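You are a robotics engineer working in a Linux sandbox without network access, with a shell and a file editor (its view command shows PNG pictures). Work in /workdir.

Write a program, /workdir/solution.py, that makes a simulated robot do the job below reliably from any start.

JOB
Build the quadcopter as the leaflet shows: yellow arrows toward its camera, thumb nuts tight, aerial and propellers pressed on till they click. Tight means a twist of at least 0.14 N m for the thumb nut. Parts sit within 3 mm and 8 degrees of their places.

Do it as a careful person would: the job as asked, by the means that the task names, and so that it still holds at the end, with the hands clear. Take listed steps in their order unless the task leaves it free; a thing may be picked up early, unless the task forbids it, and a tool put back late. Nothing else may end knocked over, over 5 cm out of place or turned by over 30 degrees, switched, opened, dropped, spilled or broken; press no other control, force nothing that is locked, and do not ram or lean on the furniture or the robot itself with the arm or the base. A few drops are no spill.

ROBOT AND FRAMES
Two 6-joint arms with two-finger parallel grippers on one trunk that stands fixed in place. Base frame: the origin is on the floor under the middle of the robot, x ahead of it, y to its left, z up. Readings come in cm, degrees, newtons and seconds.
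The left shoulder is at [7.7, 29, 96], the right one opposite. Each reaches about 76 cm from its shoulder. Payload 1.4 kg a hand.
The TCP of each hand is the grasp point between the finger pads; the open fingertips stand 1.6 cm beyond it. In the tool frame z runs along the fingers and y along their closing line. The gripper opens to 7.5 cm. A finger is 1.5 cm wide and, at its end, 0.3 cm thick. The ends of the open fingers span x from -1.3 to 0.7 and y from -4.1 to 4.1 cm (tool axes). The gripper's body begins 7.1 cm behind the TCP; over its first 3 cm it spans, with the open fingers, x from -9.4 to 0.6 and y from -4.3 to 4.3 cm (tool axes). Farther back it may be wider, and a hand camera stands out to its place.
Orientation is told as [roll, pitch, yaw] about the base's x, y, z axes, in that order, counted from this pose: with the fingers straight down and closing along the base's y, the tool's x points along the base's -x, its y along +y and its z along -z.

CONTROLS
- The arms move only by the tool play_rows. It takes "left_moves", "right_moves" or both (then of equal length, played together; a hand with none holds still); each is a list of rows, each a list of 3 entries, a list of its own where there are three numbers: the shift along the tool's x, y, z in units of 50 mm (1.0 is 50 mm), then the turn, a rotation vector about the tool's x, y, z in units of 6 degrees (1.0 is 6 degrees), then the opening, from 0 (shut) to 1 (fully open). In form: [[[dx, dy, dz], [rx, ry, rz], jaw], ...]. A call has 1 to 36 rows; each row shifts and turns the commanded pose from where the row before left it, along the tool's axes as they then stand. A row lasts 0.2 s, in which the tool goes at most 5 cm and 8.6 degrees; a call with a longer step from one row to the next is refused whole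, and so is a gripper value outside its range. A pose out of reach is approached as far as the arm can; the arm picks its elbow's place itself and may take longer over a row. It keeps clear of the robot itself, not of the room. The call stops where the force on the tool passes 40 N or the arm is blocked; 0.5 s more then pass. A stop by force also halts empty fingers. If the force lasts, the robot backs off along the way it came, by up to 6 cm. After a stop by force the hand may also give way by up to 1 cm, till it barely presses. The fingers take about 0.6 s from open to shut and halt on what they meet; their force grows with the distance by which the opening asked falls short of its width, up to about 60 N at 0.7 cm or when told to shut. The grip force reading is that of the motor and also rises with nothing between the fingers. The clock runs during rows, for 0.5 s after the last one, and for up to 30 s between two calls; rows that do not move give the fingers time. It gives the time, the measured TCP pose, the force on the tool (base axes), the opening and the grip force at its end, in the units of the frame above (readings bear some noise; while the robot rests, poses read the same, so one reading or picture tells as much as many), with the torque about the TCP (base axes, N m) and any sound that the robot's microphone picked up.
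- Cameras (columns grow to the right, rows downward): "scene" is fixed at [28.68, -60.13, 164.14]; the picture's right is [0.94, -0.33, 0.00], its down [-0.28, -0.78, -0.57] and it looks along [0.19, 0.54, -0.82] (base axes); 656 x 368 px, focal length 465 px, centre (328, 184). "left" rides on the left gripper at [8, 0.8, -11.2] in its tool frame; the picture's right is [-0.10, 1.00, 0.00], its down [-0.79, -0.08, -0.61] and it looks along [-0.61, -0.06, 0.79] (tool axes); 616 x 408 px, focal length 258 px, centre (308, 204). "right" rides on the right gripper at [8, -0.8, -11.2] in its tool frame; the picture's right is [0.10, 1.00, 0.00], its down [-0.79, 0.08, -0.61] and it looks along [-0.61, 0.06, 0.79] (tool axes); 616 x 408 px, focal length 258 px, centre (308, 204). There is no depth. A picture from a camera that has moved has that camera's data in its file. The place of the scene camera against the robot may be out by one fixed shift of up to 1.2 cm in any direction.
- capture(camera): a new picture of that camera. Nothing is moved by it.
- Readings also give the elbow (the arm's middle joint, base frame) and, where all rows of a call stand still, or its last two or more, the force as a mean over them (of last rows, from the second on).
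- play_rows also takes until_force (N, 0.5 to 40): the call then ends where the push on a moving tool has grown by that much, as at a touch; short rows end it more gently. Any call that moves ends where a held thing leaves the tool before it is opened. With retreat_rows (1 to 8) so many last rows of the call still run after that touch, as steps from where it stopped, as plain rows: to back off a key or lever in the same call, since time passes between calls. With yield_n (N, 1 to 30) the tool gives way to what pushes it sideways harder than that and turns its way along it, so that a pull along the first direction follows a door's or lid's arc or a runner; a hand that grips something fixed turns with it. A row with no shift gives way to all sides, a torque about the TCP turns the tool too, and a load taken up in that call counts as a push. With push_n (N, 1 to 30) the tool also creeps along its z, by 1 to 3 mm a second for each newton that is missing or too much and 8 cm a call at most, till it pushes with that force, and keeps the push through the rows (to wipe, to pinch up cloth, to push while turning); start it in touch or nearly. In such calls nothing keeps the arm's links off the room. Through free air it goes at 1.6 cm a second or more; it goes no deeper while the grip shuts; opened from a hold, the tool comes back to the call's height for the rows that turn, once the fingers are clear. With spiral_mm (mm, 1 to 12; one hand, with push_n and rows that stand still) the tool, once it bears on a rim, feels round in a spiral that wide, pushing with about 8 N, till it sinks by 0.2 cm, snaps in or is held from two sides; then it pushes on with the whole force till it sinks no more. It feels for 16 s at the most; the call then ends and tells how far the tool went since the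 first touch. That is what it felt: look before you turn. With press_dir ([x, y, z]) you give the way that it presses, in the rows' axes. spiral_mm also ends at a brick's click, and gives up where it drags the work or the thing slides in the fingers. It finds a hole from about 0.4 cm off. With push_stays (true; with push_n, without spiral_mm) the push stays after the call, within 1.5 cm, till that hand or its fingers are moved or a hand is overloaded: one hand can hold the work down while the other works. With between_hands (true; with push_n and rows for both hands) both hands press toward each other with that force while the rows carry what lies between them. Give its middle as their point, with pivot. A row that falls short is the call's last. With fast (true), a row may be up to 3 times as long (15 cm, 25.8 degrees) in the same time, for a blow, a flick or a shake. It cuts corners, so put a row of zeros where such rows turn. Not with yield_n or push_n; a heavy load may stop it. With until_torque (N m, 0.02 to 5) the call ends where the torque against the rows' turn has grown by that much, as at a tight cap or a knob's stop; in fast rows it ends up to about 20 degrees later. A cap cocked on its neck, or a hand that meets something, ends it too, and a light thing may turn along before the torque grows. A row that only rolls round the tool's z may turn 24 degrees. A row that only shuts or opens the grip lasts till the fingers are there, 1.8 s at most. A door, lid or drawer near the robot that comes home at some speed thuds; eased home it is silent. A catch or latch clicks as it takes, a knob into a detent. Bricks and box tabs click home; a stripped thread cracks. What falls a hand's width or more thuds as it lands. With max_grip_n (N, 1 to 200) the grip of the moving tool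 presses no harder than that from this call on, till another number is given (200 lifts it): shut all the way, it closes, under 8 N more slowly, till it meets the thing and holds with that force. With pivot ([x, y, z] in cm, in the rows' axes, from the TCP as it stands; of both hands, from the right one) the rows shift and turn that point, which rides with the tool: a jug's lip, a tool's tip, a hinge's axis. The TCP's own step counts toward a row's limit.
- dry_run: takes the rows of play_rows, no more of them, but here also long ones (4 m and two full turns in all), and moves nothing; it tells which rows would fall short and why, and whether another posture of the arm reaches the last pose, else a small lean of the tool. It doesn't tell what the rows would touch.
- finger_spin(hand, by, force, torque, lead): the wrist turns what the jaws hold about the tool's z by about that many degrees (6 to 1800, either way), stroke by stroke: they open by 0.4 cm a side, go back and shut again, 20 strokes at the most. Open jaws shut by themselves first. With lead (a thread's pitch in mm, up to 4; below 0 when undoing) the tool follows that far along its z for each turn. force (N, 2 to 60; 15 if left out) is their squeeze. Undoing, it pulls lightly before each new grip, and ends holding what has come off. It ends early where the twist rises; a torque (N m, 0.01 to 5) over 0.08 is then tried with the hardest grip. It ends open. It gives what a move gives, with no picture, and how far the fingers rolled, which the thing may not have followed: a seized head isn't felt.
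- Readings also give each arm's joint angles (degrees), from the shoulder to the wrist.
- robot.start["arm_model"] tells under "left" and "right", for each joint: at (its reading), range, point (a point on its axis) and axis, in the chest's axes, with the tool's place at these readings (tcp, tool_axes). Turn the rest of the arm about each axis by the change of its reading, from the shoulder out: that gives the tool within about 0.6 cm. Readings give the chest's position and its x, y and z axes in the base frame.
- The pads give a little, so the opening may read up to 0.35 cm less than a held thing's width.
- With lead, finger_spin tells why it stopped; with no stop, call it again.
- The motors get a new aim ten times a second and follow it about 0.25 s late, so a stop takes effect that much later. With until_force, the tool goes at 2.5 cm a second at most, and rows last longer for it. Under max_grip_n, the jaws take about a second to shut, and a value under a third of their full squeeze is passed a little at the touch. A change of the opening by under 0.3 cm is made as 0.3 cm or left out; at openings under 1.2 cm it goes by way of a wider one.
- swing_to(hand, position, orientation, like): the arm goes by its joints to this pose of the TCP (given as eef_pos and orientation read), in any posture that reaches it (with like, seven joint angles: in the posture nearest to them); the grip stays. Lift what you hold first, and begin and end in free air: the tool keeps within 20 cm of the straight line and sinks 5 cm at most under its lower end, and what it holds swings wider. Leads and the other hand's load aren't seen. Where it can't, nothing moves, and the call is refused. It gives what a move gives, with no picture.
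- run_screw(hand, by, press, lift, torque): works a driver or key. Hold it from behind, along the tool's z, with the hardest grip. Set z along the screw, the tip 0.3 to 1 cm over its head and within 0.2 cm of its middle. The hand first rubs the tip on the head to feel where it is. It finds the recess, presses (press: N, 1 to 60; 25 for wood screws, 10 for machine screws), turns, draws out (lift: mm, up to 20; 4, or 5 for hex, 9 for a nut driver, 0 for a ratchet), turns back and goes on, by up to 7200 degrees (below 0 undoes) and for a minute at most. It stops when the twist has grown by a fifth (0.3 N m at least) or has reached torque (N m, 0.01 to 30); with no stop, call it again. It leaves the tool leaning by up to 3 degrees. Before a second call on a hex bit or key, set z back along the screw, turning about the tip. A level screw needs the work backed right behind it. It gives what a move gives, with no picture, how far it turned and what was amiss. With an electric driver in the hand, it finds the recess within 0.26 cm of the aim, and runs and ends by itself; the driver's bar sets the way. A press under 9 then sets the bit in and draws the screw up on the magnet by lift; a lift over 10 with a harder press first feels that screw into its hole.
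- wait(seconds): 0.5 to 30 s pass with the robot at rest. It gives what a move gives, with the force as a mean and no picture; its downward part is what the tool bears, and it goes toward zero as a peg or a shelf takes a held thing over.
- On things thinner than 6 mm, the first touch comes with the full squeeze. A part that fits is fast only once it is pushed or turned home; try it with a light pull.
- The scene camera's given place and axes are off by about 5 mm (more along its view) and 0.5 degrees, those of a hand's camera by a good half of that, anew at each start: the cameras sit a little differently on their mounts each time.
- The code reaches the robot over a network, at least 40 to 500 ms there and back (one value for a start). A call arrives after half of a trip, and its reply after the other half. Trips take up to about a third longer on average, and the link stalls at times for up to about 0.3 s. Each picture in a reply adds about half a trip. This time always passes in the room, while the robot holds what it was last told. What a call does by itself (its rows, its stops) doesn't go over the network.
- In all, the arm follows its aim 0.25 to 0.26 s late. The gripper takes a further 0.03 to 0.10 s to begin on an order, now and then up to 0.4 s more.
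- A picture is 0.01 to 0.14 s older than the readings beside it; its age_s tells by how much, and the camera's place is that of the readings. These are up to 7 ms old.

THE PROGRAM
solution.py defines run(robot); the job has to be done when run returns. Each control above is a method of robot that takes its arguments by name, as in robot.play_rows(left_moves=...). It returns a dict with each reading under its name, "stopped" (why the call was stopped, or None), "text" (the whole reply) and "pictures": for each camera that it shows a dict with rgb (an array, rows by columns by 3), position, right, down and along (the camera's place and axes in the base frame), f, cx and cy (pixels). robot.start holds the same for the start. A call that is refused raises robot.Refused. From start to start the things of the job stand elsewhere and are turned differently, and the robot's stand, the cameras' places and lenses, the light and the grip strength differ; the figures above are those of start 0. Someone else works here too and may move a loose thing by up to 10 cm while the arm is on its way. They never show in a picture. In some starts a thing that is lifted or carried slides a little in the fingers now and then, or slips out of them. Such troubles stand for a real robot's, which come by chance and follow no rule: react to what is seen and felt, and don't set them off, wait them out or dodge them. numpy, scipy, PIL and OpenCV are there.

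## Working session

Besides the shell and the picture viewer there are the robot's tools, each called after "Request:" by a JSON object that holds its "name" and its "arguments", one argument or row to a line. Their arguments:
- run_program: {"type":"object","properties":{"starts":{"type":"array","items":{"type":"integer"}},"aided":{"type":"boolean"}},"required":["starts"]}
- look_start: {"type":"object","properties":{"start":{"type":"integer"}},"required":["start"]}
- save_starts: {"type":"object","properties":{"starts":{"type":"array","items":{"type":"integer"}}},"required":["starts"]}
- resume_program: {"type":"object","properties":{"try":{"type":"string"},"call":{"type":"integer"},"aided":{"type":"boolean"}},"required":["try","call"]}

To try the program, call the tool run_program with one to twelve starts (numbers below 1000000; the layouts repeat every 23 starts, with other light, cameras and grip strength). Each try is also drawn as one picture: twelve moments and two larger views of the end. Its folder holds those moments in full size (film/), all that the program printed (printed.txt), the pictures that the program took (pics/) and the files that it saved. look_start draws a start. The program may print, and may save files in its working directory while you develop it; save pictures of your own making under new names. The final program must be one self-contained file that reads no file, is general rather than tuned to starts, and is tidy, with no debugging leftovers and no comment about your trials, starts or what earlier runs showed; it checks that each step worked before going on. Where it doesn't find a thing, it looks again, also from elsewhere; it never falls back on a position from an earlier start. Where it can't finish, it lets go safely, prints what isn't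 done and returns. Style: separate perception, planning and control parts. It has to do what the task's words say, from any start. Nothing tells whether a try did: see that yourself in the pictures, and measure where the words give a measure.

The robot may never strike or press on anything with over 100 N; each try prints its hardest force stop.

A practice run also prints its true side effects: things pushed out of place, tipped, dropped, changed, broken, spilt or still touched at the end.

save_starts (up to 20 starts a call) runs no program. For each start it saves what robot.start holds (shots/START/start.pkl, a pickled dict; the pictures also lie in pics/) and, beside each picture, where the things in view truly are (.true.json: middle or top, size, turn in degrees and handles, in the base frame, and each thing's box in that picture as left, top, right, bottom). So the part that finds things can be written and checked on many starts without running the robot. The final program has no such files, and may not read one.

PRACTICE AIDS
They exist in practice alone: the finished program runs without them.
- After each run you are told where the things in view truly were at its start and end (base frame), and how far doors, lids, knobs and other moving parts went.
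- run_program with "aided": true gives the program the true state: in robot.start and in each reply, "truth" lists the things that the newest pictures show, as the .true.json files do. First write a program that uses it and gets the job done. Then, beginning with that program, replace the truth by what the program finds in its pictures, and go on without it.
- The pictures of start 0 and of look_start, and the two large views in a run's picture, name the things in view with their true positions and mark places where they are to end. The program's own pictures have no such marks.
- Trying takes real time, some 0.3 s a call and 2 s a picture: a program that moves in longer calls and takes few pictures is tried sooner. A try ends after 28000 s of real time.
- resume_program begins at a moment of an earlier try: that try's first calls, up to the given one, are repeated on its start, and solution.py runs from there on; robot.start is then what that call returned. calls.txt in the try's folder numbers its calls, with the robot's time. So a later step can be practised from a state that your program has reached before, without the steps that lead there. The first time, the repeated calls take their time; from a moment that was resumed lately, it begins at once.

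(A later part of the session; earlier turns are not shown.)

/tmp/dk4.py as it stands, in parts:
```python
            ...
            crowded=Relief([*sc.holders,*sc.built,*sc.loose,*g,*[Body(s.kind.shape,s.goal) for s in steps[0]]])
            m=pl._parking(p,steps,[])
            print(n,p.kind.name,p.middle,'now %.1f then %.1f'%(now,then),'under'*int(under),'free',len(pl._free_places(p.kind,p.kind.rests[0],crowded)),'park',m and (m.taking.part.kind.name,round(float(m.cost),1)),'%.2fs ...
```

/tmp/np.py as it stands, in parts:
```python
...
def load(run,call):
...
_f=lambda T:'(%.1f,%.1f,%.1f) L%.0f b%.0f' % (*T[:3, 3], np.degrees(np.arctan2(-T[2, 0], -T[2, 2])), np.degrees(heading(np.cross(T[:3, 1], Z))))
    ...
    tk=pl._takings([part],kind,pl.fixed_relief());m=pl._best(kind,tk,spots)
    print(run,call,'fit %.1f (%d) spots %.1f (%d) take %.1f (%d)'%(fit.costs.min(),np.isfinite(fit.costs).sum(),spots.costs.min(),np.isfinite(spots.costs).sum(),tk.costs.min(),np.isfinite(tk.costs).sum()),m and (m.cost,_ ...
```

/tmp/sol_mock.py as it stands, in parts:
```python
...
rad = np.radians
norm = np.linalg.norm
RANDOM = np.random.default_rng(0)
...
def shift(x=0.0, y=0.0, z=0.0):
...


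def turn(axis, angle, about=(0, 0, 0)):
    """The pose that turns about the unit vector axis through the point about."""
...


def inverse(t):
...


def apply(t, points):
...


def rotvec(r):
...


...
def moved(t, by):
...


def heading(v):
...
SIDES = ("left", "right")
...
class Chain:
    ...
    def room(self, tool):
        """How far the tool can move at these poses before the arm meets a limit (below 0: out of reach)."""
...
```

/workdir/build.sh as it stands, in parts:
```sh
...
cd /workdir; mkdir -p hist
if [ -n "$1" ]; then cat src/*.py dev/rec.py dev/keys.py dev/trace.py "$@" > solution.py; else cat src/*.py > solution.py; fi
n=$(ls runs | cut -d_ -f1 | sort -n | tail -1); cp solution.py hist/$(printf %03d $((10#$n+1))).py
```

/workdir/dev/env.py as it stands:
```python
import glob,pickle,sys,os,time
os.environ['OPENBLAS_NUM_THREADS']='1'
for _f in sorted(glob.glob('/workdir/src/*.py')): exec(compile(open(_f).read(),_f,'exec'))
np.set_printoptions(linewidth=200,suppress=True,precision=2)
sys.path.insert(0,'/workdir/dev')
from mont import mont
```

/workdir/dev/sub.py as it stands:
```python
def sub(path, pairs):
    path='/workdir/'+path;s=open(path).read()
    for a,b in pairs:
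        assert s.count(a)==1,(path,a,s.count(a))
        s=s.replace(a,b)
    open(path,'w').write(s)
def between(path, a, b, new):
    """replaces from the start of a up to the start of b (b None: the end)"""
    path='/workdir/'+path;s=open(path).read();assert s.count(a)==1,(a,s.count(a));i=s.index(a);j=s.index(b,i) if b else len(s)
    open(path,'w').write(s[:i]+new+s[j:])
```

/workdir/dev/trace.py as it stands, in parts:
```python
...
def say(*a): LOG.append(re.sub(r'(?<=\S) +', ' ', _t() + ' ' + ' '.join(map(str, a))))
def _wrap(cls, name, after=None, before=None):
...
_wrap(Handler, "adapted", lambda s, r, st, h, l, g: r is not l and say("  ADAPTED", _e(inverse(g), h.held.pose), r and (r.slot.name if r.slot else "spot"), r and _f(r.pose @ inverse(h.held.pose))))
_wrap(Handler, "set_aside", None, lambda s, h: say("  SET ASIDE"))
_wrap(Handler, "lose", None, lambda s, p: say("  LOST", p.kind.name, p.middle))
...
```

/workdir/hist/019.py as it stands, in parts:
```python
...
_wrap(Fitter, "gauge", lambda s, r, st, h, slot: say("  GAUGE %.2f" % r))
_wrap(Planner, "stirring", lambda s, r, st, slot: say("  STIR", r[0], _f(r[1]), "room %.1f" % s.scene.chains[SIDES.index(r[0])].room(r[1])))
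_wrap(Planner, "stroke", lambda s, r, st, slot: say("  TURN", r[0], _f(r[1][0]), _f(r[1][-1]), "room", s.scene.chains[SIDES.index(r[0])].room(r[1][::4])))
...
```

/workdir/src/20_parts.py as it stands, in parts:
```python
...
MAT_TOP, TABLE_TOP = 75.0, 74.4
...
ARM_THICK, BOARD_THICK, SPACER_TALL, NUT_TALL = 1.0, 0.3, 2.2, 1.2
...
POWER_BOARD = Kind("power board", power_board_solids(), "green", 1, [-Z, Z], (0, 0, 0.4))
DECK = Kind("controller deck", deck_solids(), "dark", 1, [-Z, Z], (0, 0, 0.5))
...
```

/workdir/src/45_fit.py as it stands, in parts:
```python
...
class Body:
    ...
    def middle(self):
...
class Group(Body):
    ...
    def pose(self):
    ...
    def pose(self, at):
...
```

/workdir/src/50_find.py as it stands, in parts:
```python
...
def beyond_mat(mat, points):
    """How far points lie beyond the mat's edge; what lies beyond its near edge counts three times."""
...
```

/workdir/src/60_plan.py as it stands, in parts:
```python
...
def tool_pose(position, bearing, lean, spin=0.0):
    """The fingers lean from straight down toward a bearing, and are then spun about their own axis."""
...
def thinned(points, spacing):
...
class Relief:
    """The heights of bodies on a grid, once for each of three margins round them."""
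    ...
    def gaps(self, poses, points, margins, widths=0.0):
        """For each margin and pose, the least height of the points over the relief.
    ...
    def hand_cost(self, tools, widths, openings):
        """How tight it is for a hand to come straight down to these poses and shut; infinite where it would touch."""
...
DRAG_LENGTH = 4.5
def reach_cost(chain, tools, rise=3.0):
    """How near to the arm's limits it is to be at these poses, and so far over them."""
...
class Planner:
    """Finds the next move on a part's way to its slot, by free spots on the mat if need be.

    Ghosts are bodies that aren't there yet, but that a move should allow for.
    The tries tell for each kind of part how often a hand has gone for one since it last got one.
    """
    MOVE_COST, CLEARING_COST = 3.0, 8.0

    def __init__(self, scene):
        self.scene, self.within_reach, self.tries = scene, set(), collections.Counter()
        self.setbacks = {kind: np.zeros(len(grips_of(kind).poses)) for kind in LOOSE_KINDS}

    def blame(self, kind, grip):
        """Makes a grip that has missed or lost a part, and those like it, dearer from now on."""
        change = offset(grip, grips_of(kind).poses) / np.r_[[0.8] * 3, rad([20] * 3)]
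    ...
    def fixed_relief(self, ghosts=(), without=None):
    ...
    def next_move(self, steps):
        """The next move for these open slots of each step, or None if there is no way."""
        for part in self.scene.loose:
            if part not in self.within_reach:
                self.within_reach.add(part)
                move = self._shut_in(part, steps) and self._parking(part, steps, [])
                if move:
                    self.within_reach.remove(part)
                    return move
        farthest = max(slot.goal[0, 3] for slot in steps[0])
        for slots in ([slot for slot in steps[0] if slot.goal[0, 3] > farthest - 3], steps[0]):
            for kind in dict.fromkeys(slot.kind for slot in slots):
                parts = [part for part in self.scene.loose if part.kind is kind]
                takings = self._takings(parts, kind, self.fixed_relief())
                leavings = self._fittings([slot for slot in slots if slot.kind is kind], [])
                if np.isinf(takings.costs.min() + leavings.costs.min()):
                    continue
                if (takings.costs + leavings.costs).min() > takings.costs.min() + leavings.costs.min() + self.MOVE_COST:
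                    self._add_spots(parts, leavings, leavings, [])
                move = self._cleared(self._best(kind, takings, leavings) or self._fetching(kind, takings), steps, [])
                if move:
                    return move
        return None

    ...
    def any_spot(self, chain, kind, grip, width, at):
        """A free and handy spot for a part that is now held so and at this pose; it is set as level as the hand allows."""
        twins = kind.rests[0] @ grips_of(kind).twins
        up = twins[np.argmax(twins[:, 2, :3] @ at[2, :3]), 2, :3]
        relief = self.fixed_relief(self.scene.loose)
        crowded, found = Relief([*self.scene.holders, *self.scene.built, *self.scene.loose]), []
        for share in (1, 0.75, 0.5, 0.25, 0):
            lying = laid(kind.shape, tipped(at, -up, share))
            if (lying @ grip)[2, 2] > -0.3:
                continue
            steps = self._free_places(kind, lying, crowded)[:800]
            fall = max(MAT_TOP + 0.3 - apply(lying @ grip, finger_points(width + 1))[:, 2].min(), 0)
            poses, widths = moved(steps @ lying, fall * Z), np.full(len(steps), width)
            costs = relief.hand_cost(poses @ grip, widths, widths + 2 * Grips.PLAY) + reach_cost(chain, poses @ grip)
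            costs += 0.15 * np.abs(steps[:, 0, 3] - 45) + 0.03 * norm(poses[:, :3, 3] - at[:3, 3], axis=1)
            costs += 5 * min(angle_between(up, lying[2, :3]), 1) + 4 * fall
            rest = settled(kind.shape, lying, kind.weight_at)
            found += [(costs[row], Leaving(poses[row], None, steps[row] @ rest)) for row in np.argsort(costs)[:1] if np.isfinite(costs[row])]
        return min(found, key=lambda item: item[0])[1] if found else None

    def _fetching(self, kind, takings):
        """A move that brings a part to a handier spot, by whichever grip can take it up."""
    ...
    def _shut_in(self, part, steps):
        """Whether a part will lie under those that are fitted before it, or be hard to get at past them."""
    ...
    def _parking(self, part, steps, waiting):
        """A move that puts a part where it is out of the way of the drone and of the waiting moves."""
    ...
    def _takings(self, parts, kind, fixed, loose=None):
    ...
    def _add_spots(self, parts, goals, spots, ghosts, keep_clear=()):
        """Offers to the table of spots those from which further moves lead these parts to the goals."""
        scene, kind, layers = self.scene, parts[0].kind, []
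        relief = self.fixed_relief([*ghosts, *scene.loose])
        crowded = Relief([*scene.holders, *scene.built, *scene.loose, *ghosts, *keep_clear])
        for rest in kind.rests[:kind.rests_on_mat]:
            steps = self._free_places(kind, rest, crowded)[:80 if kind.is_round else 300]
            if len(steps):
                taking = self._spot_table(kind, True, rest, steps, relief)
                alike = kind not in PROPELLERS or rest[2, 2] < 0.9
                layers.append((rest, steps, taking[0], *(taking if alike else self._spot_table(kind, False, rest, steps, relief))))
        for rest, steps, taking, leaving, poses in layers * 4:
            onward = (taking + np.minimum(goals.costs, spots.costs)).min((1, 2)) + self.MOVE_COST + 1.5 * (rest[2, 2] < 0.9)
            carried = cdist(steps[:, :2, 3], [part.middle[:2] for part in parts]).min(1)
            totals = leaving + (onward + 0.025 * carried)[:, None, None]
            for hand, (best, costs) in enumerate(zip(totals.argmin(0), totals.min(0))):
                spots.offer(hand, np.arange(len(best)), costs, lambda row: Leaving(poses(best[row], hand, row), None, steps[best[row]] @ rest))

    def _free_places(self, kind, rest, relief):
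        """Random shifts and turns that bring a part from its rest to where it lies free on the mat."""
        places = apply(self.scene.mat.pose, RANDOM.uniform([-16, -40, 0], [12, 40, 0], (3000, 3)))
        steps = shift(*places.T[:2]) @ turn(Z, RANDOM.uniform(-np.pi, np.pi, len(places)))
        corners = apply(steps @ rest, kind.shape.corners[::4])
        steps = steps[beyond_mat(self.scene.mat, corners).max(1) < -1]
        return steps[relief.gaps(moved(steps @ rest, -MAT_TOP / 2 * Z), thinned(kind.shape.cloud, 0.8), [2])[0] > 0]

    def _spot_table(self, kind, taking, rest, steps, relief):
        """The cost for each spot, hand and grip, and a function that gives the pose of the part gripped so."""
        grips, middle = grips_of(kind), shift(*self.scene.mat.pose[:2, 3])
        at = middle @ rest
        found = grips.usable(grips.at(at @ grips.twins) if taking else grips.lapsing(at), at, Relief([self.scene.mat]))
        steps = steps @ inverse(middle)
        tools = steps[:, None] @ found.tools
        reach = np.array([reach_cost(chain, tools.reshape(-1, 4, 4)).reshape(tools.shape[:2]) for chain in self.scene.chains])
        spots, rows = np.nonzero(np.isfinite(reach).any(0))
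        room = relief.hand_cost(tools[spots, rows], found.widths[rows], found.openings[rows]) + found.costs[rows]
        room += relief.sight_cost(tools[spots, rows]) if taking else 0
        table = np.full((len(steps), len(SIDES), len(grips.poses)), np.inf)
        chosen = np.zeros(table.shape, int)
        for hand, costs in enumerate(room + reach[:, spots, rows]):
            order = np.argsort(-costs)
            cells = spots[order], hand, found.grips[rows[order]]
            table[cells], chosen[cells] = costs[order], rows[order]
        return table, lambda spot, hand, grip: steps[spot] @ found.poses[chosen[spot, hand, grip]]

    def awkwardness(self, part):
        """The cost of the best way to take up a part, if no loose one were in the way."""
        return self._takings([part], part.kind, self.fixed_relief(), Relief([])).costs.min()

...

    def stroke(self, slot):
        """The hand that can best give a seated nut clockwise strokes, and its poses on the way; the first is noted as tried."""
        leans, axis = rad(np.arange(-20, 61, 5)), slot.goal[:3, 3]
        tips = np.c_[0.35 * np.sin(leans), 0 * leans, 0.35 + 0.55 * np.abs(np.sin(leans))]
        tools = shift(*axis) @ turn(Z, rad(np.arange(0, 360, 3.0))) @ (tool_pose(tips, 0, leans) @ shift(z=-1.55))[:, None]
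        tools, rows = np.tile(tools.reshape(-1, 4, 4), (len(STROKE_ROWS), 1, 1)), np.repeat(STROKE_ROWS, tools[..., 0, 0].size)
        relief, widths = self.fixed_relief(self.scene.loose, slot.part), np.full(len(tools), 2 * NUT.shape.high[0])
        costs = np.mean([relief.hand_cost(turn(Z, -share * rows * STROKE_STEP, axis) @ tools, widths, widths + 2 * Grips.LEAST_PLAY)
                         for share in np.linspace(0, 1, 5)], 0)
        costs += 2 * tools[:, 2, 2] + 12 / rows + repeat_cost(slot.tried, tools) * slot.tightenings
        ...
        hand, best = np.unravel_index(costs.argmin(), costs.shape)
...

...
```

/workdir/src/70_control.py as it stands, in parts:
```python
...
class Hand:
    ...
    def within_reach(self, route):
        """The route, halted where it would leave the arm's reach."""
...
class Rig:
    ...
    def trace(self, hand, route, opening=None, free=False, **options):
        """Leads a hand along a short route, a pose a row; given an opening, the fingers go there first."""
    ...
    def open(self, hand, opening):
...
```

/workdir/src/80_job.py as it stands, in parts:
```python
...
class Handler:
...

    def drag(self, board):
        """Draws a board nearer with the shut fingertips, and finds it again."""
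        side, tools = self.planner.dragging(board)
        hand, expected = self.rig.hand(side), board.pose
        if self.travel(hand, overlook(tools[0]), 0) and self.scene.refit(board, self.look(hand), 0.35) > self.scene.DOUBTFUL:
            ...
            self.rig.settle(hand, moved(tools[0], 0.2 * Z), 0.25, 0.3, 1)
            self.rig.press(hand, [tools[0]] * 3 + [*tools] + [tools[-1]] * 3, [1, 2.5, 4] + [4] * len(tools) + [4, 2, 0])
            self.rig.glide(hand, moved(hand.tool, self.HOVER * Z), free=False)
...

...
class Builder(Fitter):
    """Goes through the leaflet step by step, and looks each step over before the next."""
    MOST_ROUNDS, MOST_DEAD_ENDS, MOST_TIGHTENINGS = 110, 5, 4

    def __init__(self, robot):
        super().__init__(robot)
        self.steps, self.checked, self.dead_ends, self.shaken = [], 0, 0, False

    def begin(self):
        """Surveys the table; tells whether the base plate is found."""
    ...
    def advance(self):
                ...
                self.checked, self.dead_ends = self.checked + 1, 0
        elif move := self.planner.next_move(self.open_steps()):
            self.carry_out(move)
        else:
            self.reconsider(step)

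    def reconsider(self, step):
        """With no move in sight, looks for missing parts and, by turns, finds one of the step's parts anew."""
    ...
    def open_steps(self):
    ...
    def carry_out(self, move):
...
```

```bash
cd /workdir; grep -n "def beyond_mat" -A6 src/*.py; grep -n "PROPELLERS =\|LOOSE_KINDS =\|^MAT_SHAPE\|MAT_HALF" src/*.py | head; cat > /tmp/e1.py <<'EOF'
exec(open('/workdir/dev/sub.py').read())
sub('src/60_plan.py',[
('''            if part not in self.within_reach:
                self.within_reach.add(part)
                move = self._shut_in(part, steps) and self._parking(part, steps, [])
                if move:
                    self.within_reach.remove(part)
                    return move
''','''            if part in self.within_reach or not self._shut_in(part, steps):
                self.within_reach.add(part)
            elif move := self._parking(part, steps, []):
                return move
'''),
("steps = self._free_places(kind, lying, crowded)[:800]","steps = self._free_places(kind, lying, crowded, 600)"),
('''        scene, kind, layers = self.scene, parts[0].kind, []
        relief = self.fixed_relief([*ghosts, *scene.loose])
        crowded = Relief([*scene.holders, *scene.built, *scene.loose, *ghosts, *keep_clear])
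''','''        scene, kind, layers = self.scene, parts[0].kind, []
        staying = [part for part in scene.loose if [part] != parts]
        relief = self.fixed_relief([*ghosts, *staying])
        crowded = Relief([*scene.holders, *scene.built, *staying, *ghosts, *keep_clear])
'''),
("steps = self._free_places(kind, rest, crowded)[:80 if kind.is_round else 300]","steps = self._free_places(kind, rest, crowded, 80 if kind.is_round else 300)"),
])
between('src/60_plan.py','    def _free_places(','    def _spot_table(','''    def _free_places(self, kind, rest, relief, count):
        """Up to so many random shifts and turns that bring a part from its rest to where it lies free on the mat."""
        outline, found = thinned(kind.shape.cloud, 0.8), np.zeros((0, 4, 4))
        for margin, enough in [(2, count)] * 8 + [(1, count // 4)] * 4:
            if len(found) < enough:
                places = apply(self.scene.mat.pose, RANDOM.uniform([-16, -40, 0], [12, 40, 0], (3000, 3)))
                steps = shift(*places.T[:2]) @ turn(Z, RANDOM.uniform(-np.pi, np.pi, len(places)))
                steps = steps[relief.gaps(moved(steps @ rest, -MAT_TOP / 2 * Z), outline, [margin])[0] > 0]
                found = np.concatenate([found, steps[self._on_mat(kind, steps @ rest)]])
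        return found[:count]

    def _on_mat(self, kind, poses):
        return beyond_mat(self.scene.mat, apply(poses, kind.shape.corners[::4])).max(-1) < -1

''')
EOF
python3 /tmp/e1.py; sed -i 's/len(pl._free_places(p.kind,p.kind.rests\[0\],crowded))/len(pl._free_places(p.kind,p.kind.rests[0],crowded,300))/; s/m=pl._parking(p,steps,\[\])/t=time.time();m=pl._parking(p,steps,[]);t=time.time()-t/' /tmp/dk4.py; (python3 /tmp/dk4.py 0 > /tmp/dk0.txt 2>&1 &  python3 /tmp/dk4.py 1 > /tmp/dk1.txt 2>&1; wait); sleep 5; cat /tmp/dk0.txt /tmp/dk1.txt | sort -n -s | cut -c1-150
```

```text
src/50_find.py:34:def beyond_mat(mat, points):
src/50_find.py-35-    """How far points lie beyond the mat's edge; what lies beyond its near edge counts three times."""
src/50_find.py-36-    x, y, _ = np.moveaxis(apply(inverse(mat.pose), points), -1, 0)
src/50_find.py-37-    return np.maximum(np.maximum(x - mat.shape.high[0], 3 * (mat.shape.low[0] - x)), np.abs(y) - mat.shape.high[1])
src/50_find.py-38-
src/50_find.py-39-
src/50_find.py-40-def over_ground(mat, points):
src/20_parts.py:186:MAT_SHAPE, HOLDERS = Shape(mat_solids(), spacing=1.0), tray_holders()
src/20_parts.py:195:GREEN_PROPELLER, WHITE_PROPELLER = PROPELLERS = [
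src/20_parts.py:198:LOOSE_KINDS = [POWER_BOARD, ORANGE_ARM, BLUE_ARM, DECK, GREEN_PROPELLER, NUT, SPACER, AERIAL, WHITE_PROPELLER]
0 power board [67.34  6.1  75.97] now 4.3 then 6.0 under free 132 park ('power board', 13.2) 0.20s
0 controller deck [60.57 -9.18 76.52] now 0.1 then 0.1 under free 161 park ('controller deck', 7.8) 0.46s
0 thumb nut [49.11 -4.78 75.69] now 0.0 then inf under free 300 park ('thumb nut', 4.8) 0.82s
1 power board [ 68.12 -10.48  75.97] now 2.3 then 6.7 under free 163 park ('power board', 14.0) 0.22s
1 thumb nut [ 45.08 -14.83  75.69] now 0.0 then 0.4 under free 300 park ('thumb nut', 5.4) 0.84s
1 spacer [46.65  5.62 76.17] now 0.0 then inf under free 300 park ('spacer', 4.3) 0.82s
2 thumb nut [44.12 -9.2  75.7 ] now 0.0 then 0.0 under free 300 park ('thumb nut', 6.1) 0.78s
2 thumb nut [ 46.28 -14.19  75.71] now 0.0 then 0.5 under free 300 park ('thumb nut', 6.0) 0.74s
2 aerial [68.09 -0.89 76.3 ] now 4.9 then 7.9  free 300 park ('aerial', 18.1) 0.47s
3 controller deck [ 61.51 -18.73  76.54] now 0.2 then 0.7 under free 300 park ('controller deck', 6.3) 0.60s
3 thumb nut [ 47.27 -15.61  75.66] now 0.0 then inf under free 300 park ('thumb nut', 4.8) 0.82s
3 spacer [46.65  3.13 76.14] now 0.0 then inf under free 300 park ('spacer', 4.3) 0.78s
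4 power board [ 69.38 -22.54  75.97] now 0.3 then 0.8 under free 138 park ('power board', 7.7) 0.22s
5 power board [69.69 -7.84 75.94] now 4.5 then 7.7 under free 300 park ('power board', 15.0) 0.25s
5 thumb nut [45.03 -8.84 75.67] now 0.0 then 0.7 under free 300 park ('thumb nut', 6.0) 0.74s
5 spacer [48.54 11.39 76.17] now 0.0 then inf under free 300 park ('spacer', 4.3) 0.82s
6 green propeller [ 46.81 -21.67  75.86] now 1.1 then 2.7  free 300 park ('green propeller', 11.9) 2.06s
6 thumb nut [42.52 -0.74 75.67] now 0.0 then 0.0 under free 300 park ('thumb nut', 4.4) 0.78s
6 aerial [72.21 -2.91 75.84] now 4.2 then 6.8  free 300 park ('white propeller', 10.6) 2.42s
7 power board [ 60.27 -10.41  75.93] now 0.1 then 0.1 under free 300 park ('power board', 6.3) 0.27s
7 aerial [65.93  8.54 76.23] now 2.3 then 3.1 under free 300 park ('aerial', 14.5) 0.44s
8 power board [ 68.08 -23.01  75.98] now 1.9 then 2.4 under free 300 park ('power board', 7.7) 0.28s
8 spacer [45.26  3.48 76.17] now 0.0 then 0.5 under free 300 park ('spacer', 4.3) 0.80s
9 power board [ 76.59 -32.38  75.65] now 9.6 then 9.6  free 90 park None 0.15s
9 controller deck [ 59.93 -11.06  76.5 ] now 0.5 then 0.5 under free 87 park ('controller deck', 6.1) 0.54s
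9 thumb nut [49.1  -5.29 75.67] now 0.0 then 2.1 under free 300 park ('thumb nut', 6.0) 0.75s
10 white propeller [46.51 -1.45 75.84] now 1.2 then 1.2 under free 300 park ('white propeller', 10.3) 2.64s
11 power board [ 65.25 -18.75  76.56] now 5.4 then 5.4  free 211 park ('power board', 16.6) 0.23s
11 controller deck [68.5  -4.28 76.54] now 2.6 then 4.0 under free 206 park ('controller deck', 11.1) 0.37s
11 spacer [46.78 -8.26 76.19] now 0.0 then inf under free 300 park ('spacer', 4.4) 1.00s
11 aerial [68.93  9.26 76.28] now 2.1 then 5.3 under free 300 park ('aerial', 13.4) 0.47s
12 power board [65.93  3.52 75.95] now 2.2 then 2.6 under free 96 park ('blue motor arm', 7.4) 0.69s
12 spacer [46.94 -2.91 76.15] now 0.0 then inf under free 300 park ('spacer', 4.3) 0.89s
13 aerial [68.13 -1.78 76.3 ] now 5.4 then 8.0 under free 300 park ('aerial', 16.1) 0.49s
14 spacer [47.78 11.68 76.17] now 0.0 then inf under free 300 park ('spacer', 4.3) 0.75s
14 aerial [63.42 15.75 76.28] now 1.0 then 2.4 under free 300 park ('aerial', 11.4) 0.44s
15 spacer [48.25 19.82 76.2 ] now 0.0 then inf under free 300 park ('spacer', 4.2) 0.69s
15 white propeller [51.47 -3.49 75.9 ] now 1.6 then 1.6 under free 300 park ('white propeller', 16.6) 1.91s
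16 power board [69.89 -4.59 75.96] now 7.6 then 7.6  free 118 park ('power board', 16.5) 0.16s
16 controller deck [ 76.12 -19.53  76.29] now inf then inf  free 108 park None 0.34s
17 power board [62.74 -2.55 75.96] now 0.4 then 0.4 under free 300 park ('power board', 6.6) 0.20s
18 power board [66.72  7.55 75.94] now 0.3 then inf under free 100 park ('power board', 7.6) 0.17s
18 white propeller [ 43.22 -11.32  75.86] now 1.4 then 1.8 under free 300 park ('white propeller', 10.3) 2.13s
19 power board [65.14 -3.75 76.37] now 2.2 then 2.2 under free 40 park ('power board', 10.1) 0.15s
20 power board [68.62 -2.73 75.93] now 4.5 then inf under free 300 park ('power board', 10.9) 0.22s
20 spacer [47.66 15.41 76.17] now 0.0 then inf under free 300 park ('spacer', 4.3) 0.72s
21 controller deck [ 71.97 -21.26  76.55] now 0.9 then 3.1 under free 89 park ('controller deck', 11.6) 0.25s
21 green propeller [ 50.   -22.26  75.86] now 1.1 then 1.1 under free 300 park ('green propeller', 15.6) 1.73s
21 aerial [75.24 -5.59 76.27] now 8.3 then 8.3  free 300 park ('aerial', 20.8) 0.43s
22 power board [65.16 -9.04 75.95] now 2.8 then inf under free 300 park ('power board', 14.2) 0.17s
22 aerial [66.03  8.52 76.28] now 1.6 then 9.1 under free 300 park ('aerial', 12.3) 0.38s
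22 white propeller [ 40.48 -12.56  75.89] now 1.1 then 1.1 under free 300 park ('white propeller', 10.2) 1.80s
```

```bash
cd /workdir; for s in 78 85 76; do echo == $s; grep -E "AWKWARD|DRAG|MOVE|taken|NO PARK|LOST|END|press" runs/023_start$s/trace.txt | cut -c1-150; done; W=600 python3 dev/sum.py 022 | cut -c1-260 | head -40
```

```text
== 78
  52.5 #36 AWKWARD controller deck [ 59.84 -10.92 76.46] yaw -100 tilt 0 0.5
  52.5 #36 AWKWARD power board [ 76.5 -32.2 75.65] yaw 140 tilt 8 9.7
  52.5 #36 DRAG power board [ 76.5 -32.2 75.65] right (71.4,-33.0,77.1) L50 b23 (67.2,-31.3,77.1) L50 b23
  94.6 #41 press 15 4 part [ 2.1 -13.3 -0.2 -1.4 -0.5 -1.9] F [ 2.8 -1.7 -0.4] 
  96.5 #42 LOST power board [ 76.5 -32.25 75.76]
 119.2 #52 AWKWARD power board [ 76.05 -32.36 75.83] yaw 140 tilt 8 7.4
 119.2 #52 DRAG power board [ 76.05 -32.36 75.83] right (70.9,-33.1,77.3) L50 b23 (66.7,-31.4,77.3) L50 b23
 132.1 #56 press 15 4 part [ 2.2 -13.2 1.9 -1.3 -0.4 -2.2] F [ 4.4 -2.5 -2. ] 
 134.0 #57 LOST power board [ 76.07 -32.22 75.78]
 149.6 #66 AWKWARD power board [ 76.01 -32.64 75.82] yaw 139 tilt 8 7.4
 149.6 #66 NO PARKING
 149.6 #66 DRAG power board [ 76.01 -32.64 75.82] right (70.9,-33.3,77.3) L50 b23 (66.7,-31.6,77.3) L50 b23
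 163.7 #71 press 15 4 part [ 3. -12.9 0.9 -1.5 -0.6 -2. ] F [ 1.4 -2.1 -2.6] 
 165.5 #72 LOST power board [ 76. -32.39 75.84]
 185.8 #81 AWKWARD power board [ 75.98 -32.67 75.79] yaw 138 tilt 8 7.4
 185.8 #81 NO PARKING
 185.8 #81 DRAG power board [ 75.98 -32.67 75.79] right (70.8,-33.2,77.3) L50 b23 (66.3,-33.1,77.3) L50 b23
 199.9 #86 press 15 4 part [-3.4 -0.5 -4.1 -0.1 0.4 -0. ] F [-1. -0.4 -1.7] 
 201.7 #87 LOST power board [ 76.01 -32.72 75.8 ]
 217.4 #96 AWKWARD power board [ 75.78 -32.92 75.84] yaw 137 tilt 8 7.3
 217.4 #96 NO PARKING
 217.4 #96 DRAG power board [ 75.78 -32.92 75.84] right (70.6,-33.4,77.4) L50 b23 (66.3,-34.8,77.4) L50 b23
 230.0 #100 press 15 4 part [-0.5 1. -2.3 0.1 0.4 0.2] F [ 7.7 -1.2 -3. ] 
 231.9 #101 LOST power board [ 75.84 -32.96 75.83]
 250.3 #110 END
== 85
  44.6 #36 AWKWARD controller deck [ 75.98 -19.66 76.23] yaw -128 tilt 8 9.1
  44.6 #36 DRAG controller deck [ 75.98 -19.66 76.23] right (70.7,-20.3,77.1) L50 b8 (66.3,-19.4,77.1) L50 b8
  85.0 #41 press 15 4 part [-0.4 -0.6 -3. -0.3 0.2 0. ] F [ 5.6 2.1 -1.1] 
  86.7 #42 LOST controller deck [ 75.77 -19.52 76.23]
 103.0 #51 AWKWARD controller deck [ 73.05 -19.67 76.7 ] yaw -133 tilt 0 2.9
 103.0 #51 MOVE controller deck right (72.3,-20.0,77.3) L50 b23 -> (41.6,8.5,77.0) L50 b26 spot cost 12.0
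 119.5 #59 taken True w 2.92/3.00 [ 1.3 -0.5 -0.1 -0. 4.4 0.2]
 134.1 #69 AWKWARD power board [69.79 -4.71 75.91] yaw 71 tilt 0 7.6
 134.1 #69 DRAG power board [69.79 -4.71 75.91] right (65.3,-7.2,76.8) L50 b47 (61.0,-5.8,76.8) L50 b47
 145.0 #74 press 15 4 part [ 2.1 -3.5 0.7 -0.4 -0.5 -0.4] F [ 7.2 0.9 -1.9] 
 146.7 #75 LOST power board [69.72 -4.54 75.96]
 163.9 #84 AWKWARD power board [65.86 -4.31 76.01] yaw 65 tilt 0 2.3
 163.9 #84 NO PARKING
 163.9 #84 DRAG power board [65.86 -4.31 76.01] right (61.2,-6.0,77.0) L40 b23 (56.7,-6.3,77.0) L40 b23
 177.4 #88 press 15 4 part [ 1.9 -2. -1. -0.2 -0.4 -0.2] F [-4.5 -2.8 1. ] 
 179.1 #89 LOST power board [65.9 -4.22 76.02]
 195.1 #98 AWKWARD power board [61.57 -4.47 76.02] yaw 70 tilt 0 0.6
 195.1 #98 END
== 76
  44.3 #36 AWKWARD controller deck [ 74.82 -30.24 76.3 ] yaw -94 tilt 11 2.1
  44.3 #36 NO PARKING
  44.3 #36 DRAG controller deck [ 74.82 -30.24 76.3 ] right (70.7,-33.1,77.4) L45 b-0 (66.2,-33.1,77.4) L45 b-0
  84.0 #41 press 15 4 part [-2.6 -1.4 -3. 0. 0.2 0.2] F [-5.6 1.1 0.5] 
  85.7 #42 LOST controller deck [ 74.7 -30.45 76.35]
 104.1 #51 AWKWARD controller deck [ 74.61 -30.22 76.24] yaw -95 tilt 11 3.1
 104.1 #51 NO PARKING
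 104.1 #51 DRAG controller deck [ 74.61 -30.22 76.24] right (71.0,-26.9,77.1) L45 b-0 (66.5,-26.8,77.1) L45 b-0
 117.7 #56 press 15 4 part [-2.4 -1.2 -3.4 -0. 0.4 -0.2] F [ 6.2 0.6 -3.4] 
 119.4 #57 LOST controller deck [ 74.59 -30.25 76.24]
 136.8 #67 AWKWARD controller deck [ 73.81 -29.55 76.47] yaw -83 tilt 0 2.9
 136.8 #67 NO PARKING
 136.8 #67 DRAG controller deck [ 73.81 -29.55 76.47] right (69.7,-26.9,76.9) L45 b0 (65.4,-25.4,76.9) L45 b0
 150.2 #72 press 15 4 part [ 0.8 -1.9 -0.6 -0.1 0. -0. ] F [ 8.4 0.9 -2.5] 
 151.8 #73 LOST controller deck [ 73.79 -29.85 76.55]
 164.1 #82 AWKWARD controller deck [ 73.47 -29.12 76.42] yaw -74 tilt 1 1.8
 164.1 #82 NO PARKING
 164.1 #82 DRAG controller deck [ 73.47 -29.12 76.42] right (69.0,-27.0,76.8) L45 b1 (64.5,-27.1,76.8) L45 b1
 175.0 #86 press 15 4 part [ 0.8 -0.2 -2.4 -0.2 -0.3 -0.2] F [-3. -0.3 -0.4] 
 176.7 #87 LOST controller deck [ 73.44 -28.99 76.54]
 189.9 #96 AWKWARD controller deck [ 73.44 -28.86 76.52] yaw -73 tilt 0 1.8
 189.9 #96 NO PARKING
 189.9 #96 DRAG controller deck [ 73.44 -28.86 76.52] right (68.9,-26.8,76.9) L45 b1 (64.4,-26.9,76.9) L45 b1
 202.6 #101 press 15 4 part [-0.2 0.4 0.8 0.3 -0.3 0. ] F [ 8.6 0.6 -3.1] 
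 204.3 #102 LOST controller deck [ 73.43 -29.14 76.5 ]
 220.3 #111 AWKWARD power board [ 60.19 -10.4 75.88] yaw -167 tilt 0 0.1
 220.3 #111 END
59  aer~@36Lx aer~@47x aer~@60 arm+ arm~@108x arm~@119Lx arm~@139 arm+ arm+ arm@209A arm@235A arm@260hh+ brd~@325h brd+ sp@385hWVVhWAMLN brd~@497L nut~@526Lx nut~@537x nut~@540x nut~@542hL brd@573EEAMMNNNN brd~@705 arm@722EEAM arm+ arm@872x arm~@874Lx arm@885W
60  sp~@72 aer~@90 arm+ arm~@139 arm+ arm+ arm~@212x arm~@222Lx arm~@239 arm+ brd+ sp+ sp+ sp+ sp+ deck@446x deck@455Lx deck@473x deck~@482x deck~@484 deck+ nut@533h+T nut+T nut+T nut@751x nut~@763hFFL NM NM NM NM NM END1794
61  sp~@36 wp~@54 arm+ arm+ arm+ arm~@159h arm+ brd~@208 brd+ sp+ sp+ sp+ sp+ deck+ nut+T nut+T nut+T nut+T aer@663AL aer~@715D aer~@736x aer~@747L aer@773x aer+ gp~@812 gp+ wp@858x wp@870WAh wp@928x wp+ gp@962Fx gp@978hD gp@1026x gp@1028FFFLx gp~@1051h gp~@10
62  arm+ arm+ arm+ arm~@113 arm+ brd~@163x brd~@169h brd+ sp+ sp+ sp+ sp@297h+ deck~@335x nut~@347 deck@367Lx NM NM NM NM NM END745
63  brd~@36Lx arm+ arm+ NM NM NM NM NM END431
64  brd~@36 wp~@53Lx arm@64x arm+ arm~@98 arm+ arm+ arm~@168 arm+ brd@215x brd@225h+ sp+ sp+ sp+ sp+ deck~@377 deck+ nut+T nut+T nut+T nut+T aer~@672Lx aer@719h+ gp~@747 gp@765x gp~@777 gp@798x gp+ wp~@852 wp+ gp~@904hh gp+ wp@956x wp@967Lx wp~@986Lx wp@997Lx 
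65  arm@36RRRRRRRRW+ arm+ brd~@136x brd~@145Lx arm+ arm+ NM brd~@260h brd@279x NM NM NM NM END720
66  brd~@36h sp~@53 brd~@70 arm+ arm+ arm+ arm@170A arm+ brd+ sp@272Lx sp+ sp+ sp+ sp+ deck@393h+ nut+T nut+T nut+T nut+T aer~@651 aer+ gp~@698 gp+ wp+ gp~@780 gp+ wp+ END1503
67  deck~@36 gp~@53 deck~@71 deck~@87 deck~@105 arm~@122 arm+ arm~@166x arm~@177 arm+ arm+ arm~@249 arm+ brd+ sp+ sp+ sp+ sp+ deck+ nut+T nut+T nut@626+tT nut@705h+T aer~@757 aer+ gp~@801 gp+ wp+ gp@885x gp~@897Lx gp+ wp~@955h wp@976x wp@988Lx wp@1009x wp@1021
68  brd~@36 aer~@54 wp~@75 aer~@93x aer~@95 arm+ arm~@140 arm+ arm+ arm~@214 arm+ brd+ sp+ sp+ sp+ sp+ deck~@434 deck+ nut+T nut+T nut+T nut+T aer+ gp~@740 gp+ wp+ gp@810D gp+ wp~@868x wp~@880Lx wp~@899h wp~@916L wp+ END1694
69  brd~@36h deck~@56 nut~@79 brd~@95h deck~@113x deck~@115 brd~@132 brd~@148 arm+ arm~@191 arm+ arm+ arm+ brd+ sp@330hh+ sp+ sp@406Lx sp+ sp+ deck+ nut@513+tT nut+T nut+T nut~@714 nut+T aer+ gp~@810x gp~@821 gp+ wp~@867 wp+ gp~@913 gp@931D gp~@954x gp~@956 gp
70  brd~@36 nut~@53 sp~@70 arm@87Lx arm~@109 arm+ arm~@153 arm~@170 arm+ arm@217h+ arm~@249 arm+ brd@300hA brd+ sp+ sp+ sp+ sp+ deck~@474x deck~@483x deck~@485x gp~@495h deck~@515Lx NM NM NM NM NM END1083
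```

```bash
cd /workdir; ls runs/023_start78 runs/023_start78/film | head -40; python3 - <<'EOF'
from PIL import Image
import glob
f=sorted(glob.glob('/workdir/runs/023_start78/film/*'))
print(len(f), Image.open(f[-1]).size)
EOF
grep -n "capture" runs/023_start78/calls.txt | sed -n 20,40p | cut -c1-80; cat dev/show.py | head -20
```

```text
runs/023_start78:
calls.txt
film
film.png
log.pkl
pics
points.pkl
printed.txt
snaps.pkl
solution.py
trace.txt

runs/023_start78/film:
00_0s.png
01_17s.png
02_38s.png
03_49s.png
04_95s.png
05_108s.png
06_134s.png
07_150s.png
08_172s.png
09_196s.png
10_235s.png
11_251s.png
12 (640, 400)
30:30 44.2 s capture
32:32 49.0 s capture
33:33 49.5 s capture
35:35 52.9 s capture
36:36 53.4 s capture
38:38 87.3 s capture
44:44 101.7 s capture
45:45 102.2 s capture
47:47 108.4 s capture
48:48 108.9 s capture
51:51 119.6 s capture
52:52 120.1 s capture
54:54 126.1 s capture
59:59 137.8 s capture
60:60 138.3 s capture
62:62 142.5 s capture
63:63 143.0 s capture
65:65 149.9 s capture
66:66 150.5 s capture
68:68 156.4 s capture
74:74 172.2 s capture
# show.py folder call[:kind|:all][:half size px] ...   overlays from snaps.pkl -> /tmp/m.png
exec(open('/workdir/dev/env.py').read());exec(open('/workdir/dev/data.py').read())
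import types
def snap_view(r,S,c):
    s=S[c];st={k:types.SimpleNamespace(tool=t,lens=l,width=w,side=k) for k,(t,l,w) in s['stances'].items()}
    v=View(r.load(c)['pictures'][s['side']],s['side'],st);v.mat_colour=s['mat']
    B=[Body(MAT_SHAPE if n=='mat' else HOLDERS[n][0] if isinstance(n,int) else KINDS[n].shape,p,cr,KINDS.get(n)) for n,p,cr in s['bodies']]
    return v,B,[B[i] for i in s['free']]
if __name__=='__main__':
    folder=glob.glob(f'/workdir/runs/{sys.argv[1].split("_")[0]}_start{sys.argv[1].split("_")[1]}')[0];r=Replay(folder);S=pickle.load(open(folder+'/snaps.pkl','rb'));ims=[]
    for a in sys.argv[2:]:
        c,*o=a.split(':');c=int(c)
        if c not in S:
            d=r.load(c)['pictures'];im=cv2.resize(next(iter(d.values()))['rgb'][...,::-1],(500,331))
        else:
            v,B,F=snap_view(r,S,c);st=Stage(v,B);show=[b for b in B if b.kind and norm(apply(b.seen_at(v),b.shape.middle)-apply(F[0].seen_at(v),F[0].shape.middle))<14]
            box=None
            if len(o)>0 and o[0]:
                p=np.array([float(x) for x in o[0].split(',')]);box=(*v.project(apply(F[0].seen_at(v),p[:3]))[0],p[3]*v.focal/v.project(apply(F[0].seen_at(v),p[:3]))[1])
            im=overlay(v,B,F[:1]+[b for b in show if b is not F[0]],500,pad=1.3,box=box,draw='raw' not in o)
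```

```bash
cd /workdir; python3 dev/show.py 023_78 38 54 68:0,0,0,8,raw 44 45 47 >/dev/null 2>&1; python3 dev/show.py 023_78 38 54 44 45 47 48; grep -n "def mat_solids" -A22 src/20_parts.py | cut -c1-170
```

```text
39:def mat_solids():
40-    """The mat on its wooden board. Origin: the middle of its top."""
41-    return [box((-19, 19), (-44, 44), (-0.6, -0.05), "wood"), box((-18.47, 18.47), (-43.48, 43.48), (-0.05, 0), "mat")]
42-
43-
44-def tray_holders():
45-    """The holders that are fixed on the mat, as shapes and their places on it."""
46-    pin = Shape([rod(0.72, (0, 0.5), "white", sides=12), rod(0.2, (0.5, 1.4), "mixed", sides=6)])
47-    rest = Shape([box((-1.5, 1.5), (-0.6, 0.6), (0, PLATE_TOP), "white")])
48-    rail = Shape([box((-3.5, 3.5), (-0.4, 0.4), (0, 0.8), "white")])
49-    cup = Shape([rod(1.3, (0, 1.5), "white", sides=16), hole(1.5)])
50-    holders = [(cup, shift(10, 21.5))]
51-    for k in range(4):
52-        holders += [(rest, shift(7.5 - 7 * k, 40)), (pin, shift(2 - 5.5 * k, 21.5))]
53-        holders += [(pin, shift(1.5 - 5.5 * k, y)) for y in (-23.5, -36)]
54-    return holders + [(rail, shift(11.5, y + side)) for y in (-23.5, -36) for side in (-1.8, 1.8)]
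55-
56-
57-def base_solids():
58-    """Origin: the middle of the plate's top; x points to the camera."""
59-    solids = [box((-4.1, 4.1), (-4.1, 4.1), (-0.2, 0), "dark"), box((-3.9, 4.5), (-2.27, 2.27), (-1.6, -0.2), "mixed"),
60-              box((4.48, 6.31), (-0.95, 0.95), (0.15, 1.97), "yellow"),
61-              rod(0.6, (6.31, 7.16), "dark", sides=12).placed(shift(z=1.15) @ turn(Y, np.pi / 2))]
```

View /tmp/m.png

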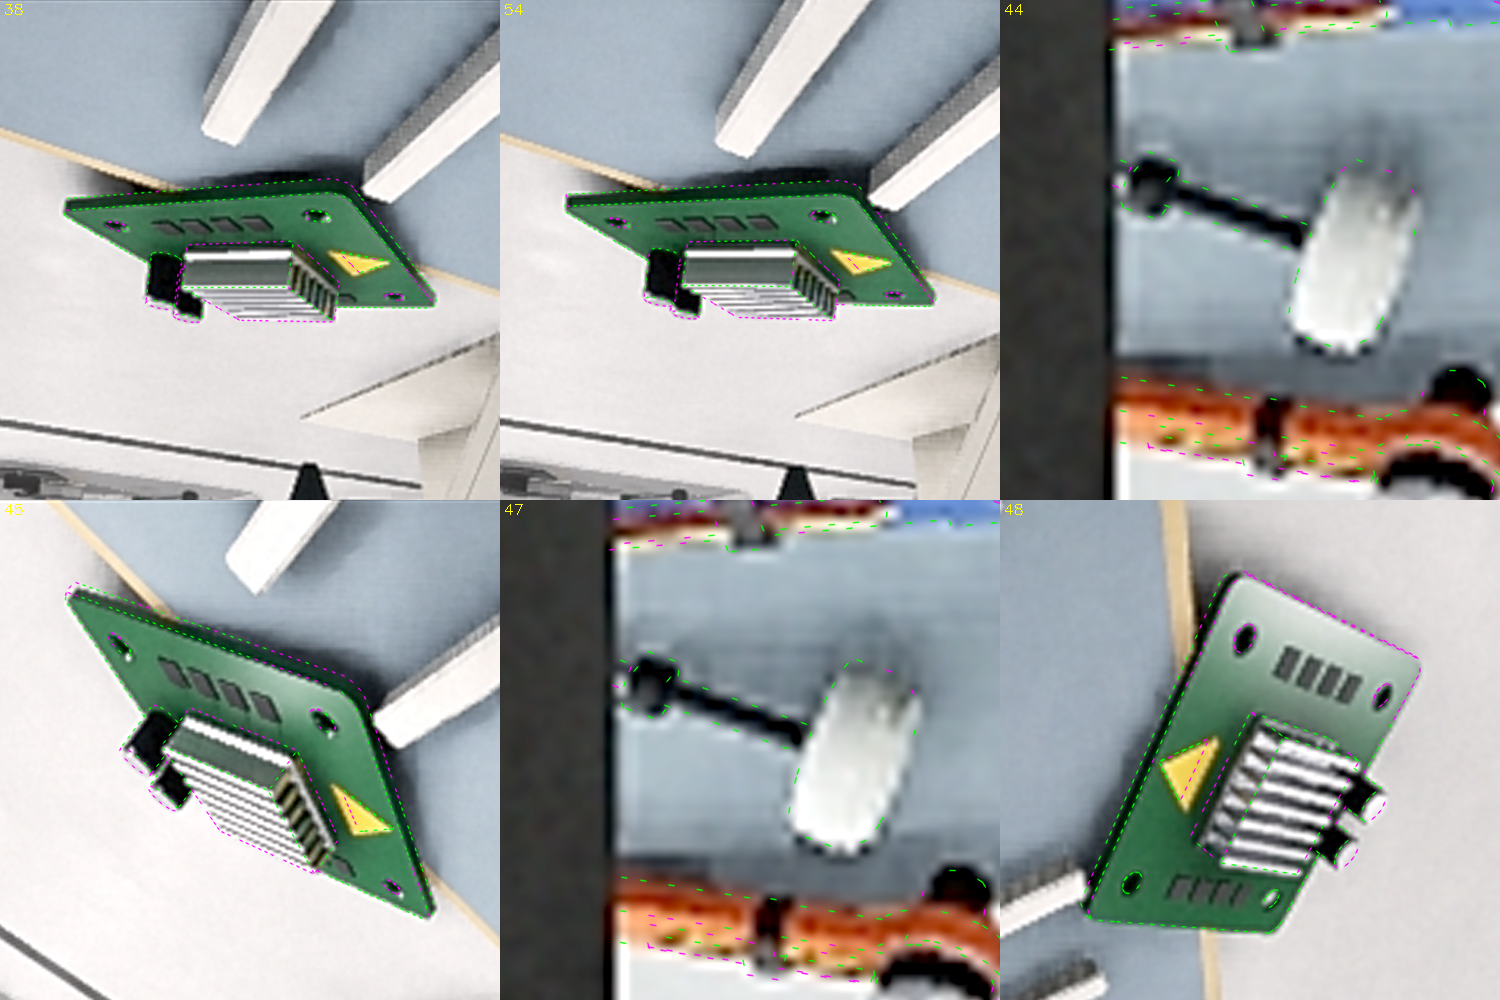

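```bash
cd /workdir; cat > /tmp/e2.py <<'EOF'
exec(open('/workdir/dev/sub.py').read())
between('src/60_plan.py','    def awkwardness(','    def stroke(','''    def is_awkward(self, board):
        """Whether a board is hard to grip where it lies, even with no loose part in the way, or has been missed too often."""
        return self._takings([board], board.kind, self.fixed_relief(), Relief([])).costs.min() + self.tries[board.kind] > self.AWKWARD

    def dragging(self, board):
        """The hand that can best draw a board nearer with its shut fingertips on the rim, and its poses on the way, or None."""
        rim = apply(board.pose, [(x, y, BOARD_THICK) for x, y in itertools.product((-2.9, 0, 2.9), repeat=2) if x or y])
        others = self.fixed_relief([part for part in self.scene.loose if part is not board])
        own, drags = Relief([board]), []
        for (side, chain), swerve in itertools.product(zip(SIDES, self.scene.chains), rad(np.arange(-60, 61, 20))):
            bearing = heading(board.middle - chain.foot)
            way = apply(turn(Z, bearing + swerve), -DRAG_LENGTH * X)
            if (board.middle + way)[0] < self.scene.mat.middle[0] - 10:
                continue
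            tools = tool_pose(rim[:, None, None], bearing + rad([[-25], [0], [25]]), rad([25, 35, 40, 45, 50])).reshape(-1, 4, 4) @ shift(-0.6, 0, -1.55)
            shut = np.zeros(len(tools))
            costs = sum(relief.hand_cost(moved(tools, share * way + 0.4 * Z), shut, shut) for relief, share in ((own, 0), (others, 0), (others, 1)))
            costs += reach_cost(chain, tools) - 0.1 * (tools[:, :3, 3] - board.middle) @ way + RANDOM.uniform(0, 0.5, len(tools))
            blocked = np.mean(others.gaps(moved(board.pose, np.linspace(0.3, 1, 4)[:, None] * way + 0.4 * Z), board.shape.cloud, [0]) < -0.1)
            drags.append((costs.min() + 4 * blocked + abs(swerve), side, moved(tools[costs.argmin()], np.linspace(0, 1, 9)[:, None] * way)))
        cost, *drag = min(drags, key=lambda drag: drag[0], default=[np.inf])
        return drag if np.isfinite(cost) else None

''')
sub('src/60_plan.py',[("MOVE_COST, CLEARING_COST = 3.0, 8.0","MOVE_COST, CLEARING_COST, AWKWARD = 3.0, 8.0, 8.5")])
sub('src/80_job.py',[
('''    def drag(self, board):
        """Draws a board nearer with the shut fingertips, and finds it again."""
        side, tools = self.planner.dragging(board)
        hand, expected''','''    def drag(self, board, side, tools):
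        """Draws a board nearer with the shut fingertips, and finds it again."""
        hand, expected'''),
("[1, 2.5, 4] + [4] * len(tools) + [4, 2, 0])","[1, 3, 5] + [6] * len(tools) + [5, 2, 0])"),
("MOST_ROUNDS, MOST_DEAD_ENDS, MOST_TIGHTENINGS = 110, 5, 4","MOST_ROUNDS, MOST_DEAD_ENDS, MOST_TIGHTENINGS, MOST_DRAGS = 110, 5, 4, 2"),
('''self.steps, self.checked, self.dead_ends, self.shaken = [], 0, 0, False
''','''self.steps, self.checked, self.dead_ends, self.shaken = [], 0, 0, False
        self.drags = {POWER_BOARD: 0, DECK: 0}
'''),
('''        elif move := self.planner.next_move(self.open_steps()):
            self.carry_out(move)
        else:
            self.reconsider(step)

''','''        elif not self.draw_nearer():
            if move := self.planner.next_move(self.open_steps()):
                self.carry_out(move)
            else:
                self.reconsider(step)

    def draw_nearer(self):
        """Drags a board that lies awkwardly, a few times and once more for each vain try; tells whether it has."""
        for board in self.scene.loose:
            kind = board.kind
            if kind in self.drags and self.drags[kind] < self.MOST_DRAGS + self.planner.tries[kind] + self.dead_ends:
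                if drag := self.planner.is_awkward(board) and self.planner.dragging(board):
                    self.drags[kind] += 1
                    self.drag(board, *drag)
                    return True
        return False

'''),
])
sub('dev/trace.py',[('_wrap(Handler, "set_aside"','_wrap(Handler, "drag", None, lambda s, p, side, t: say("DRAG", p.kind.name, p.middle, side, _f(t[0]), _f(t[-1])))\n_wrap(Handler, "set_aside"')])
EOF
python3 /tmp/e2.py; cat > /tmp/l9.py <<'EOF'
exec(open('/tmp/np.py').read().split("if __name__")[0])
for run,call,kind in (('023_78',36,POWER_BOARD),('023_78',52,POWER_BOARD),('023_78',96,POWER_BOARD),('023_85',36,DECK),('023_85',69,POWER_BOARD),('023_76',36,DECK),('023_76',82,DECK)):
    r,P,sc,pl,steps=load(run,call);part=[p for p in sc.loose if p.kind is kind][0]
    tk=pl._takings([part],kind,pl.fixed_relief());m=pl._parking(part,steps,[]);f=pl._fetching(kind,tk)
    d=pl.dragging(part)
    show=lambda m: m and ('%.1f'%m.cost,m.taking.part.kind.name,_f(m.taking.pose@m.grip),'w%.1f/%.1f'%(m.width,m.taking.opening),'twist %.0f'%np.degrees(norm(rotvec(inverse(part.pose)@m.taking.pose))),'room %.1f'%sc.chains[SIDES.index(m.side)].room((m.taking.pose@m.grip)[None])[0],_f(m.leaving.pose@m.grip))
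    print(run,call,'take %.1f (%d)'%(tk.costs.min(),np.isfinite(tk.costs).sum()),pl.is_awkward(part),'\n park',show(m),'\n fetch',show(f),'\n drag',d and (_f(d[1][0]),_f(d[1][-1])))
EOF
python3 /tmp/l9.py
```

```text
Traceback (most recent call last):
  File "/tmp/l9.py", line 1, in <module>
    exec(open('/tmp/np.py').read().split("if __name__")[0])
    ~~~~^^^^^^^^^^^^^^^^^^^^^^^^^^^^^^^^^^^^^^^^^^^^^^^^^^^
  File "<string>", line 1
    exec(open('/tmp/rel.py').read().split("
                                          ^
SyntaxError: unterminated string literal (detected at line 1)
```

```bash
cd /workdir; head -7 /tmp/np.py > /tmp/np0.py; sed -i "1s/.*/exec(open('\/tmp\/np0.py').read())/" /tmp/l9.py; python3 /tmp/l9.py
```

```text
Traceback (most recent call last):
  File "/tmp/l9.py", line 7, in <module>
    print(run,call,'take %.1f (%d)'%(tk.costs.min(),np.isfinite(tk.costs).sum()),pl.is_awkward(part),'\n park',show(m),'\n fetch',show(f),'\n drag',d and (_f(d[1][0]),_f(d[1][-1])))
                                                                                                                                  ~~~~^^^
  File "/tmp/l9.py", line 6, in <lambda>
    show=lambda m: m and ('%.1f'%m.cost,m.taking.part.kind.name,_f(m.taking.pose@m.grip),'w%.1f/%.1f'%(m.width,m.taking.opening),'twist %.0f'%np.degrees(norm(rotvec(inverse(part.pose)@m.taking.pose))),'room %.1f'%sc.chains[SIDES.index(m.side)].room((m.taking.pose@m.grip)[None])[0],_f(m.leaving.pose@m.grip))
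                                                                ~~^^^^^^^^^^^^^^^^^^^^^^
TypeError: 'str' object is not callable
```

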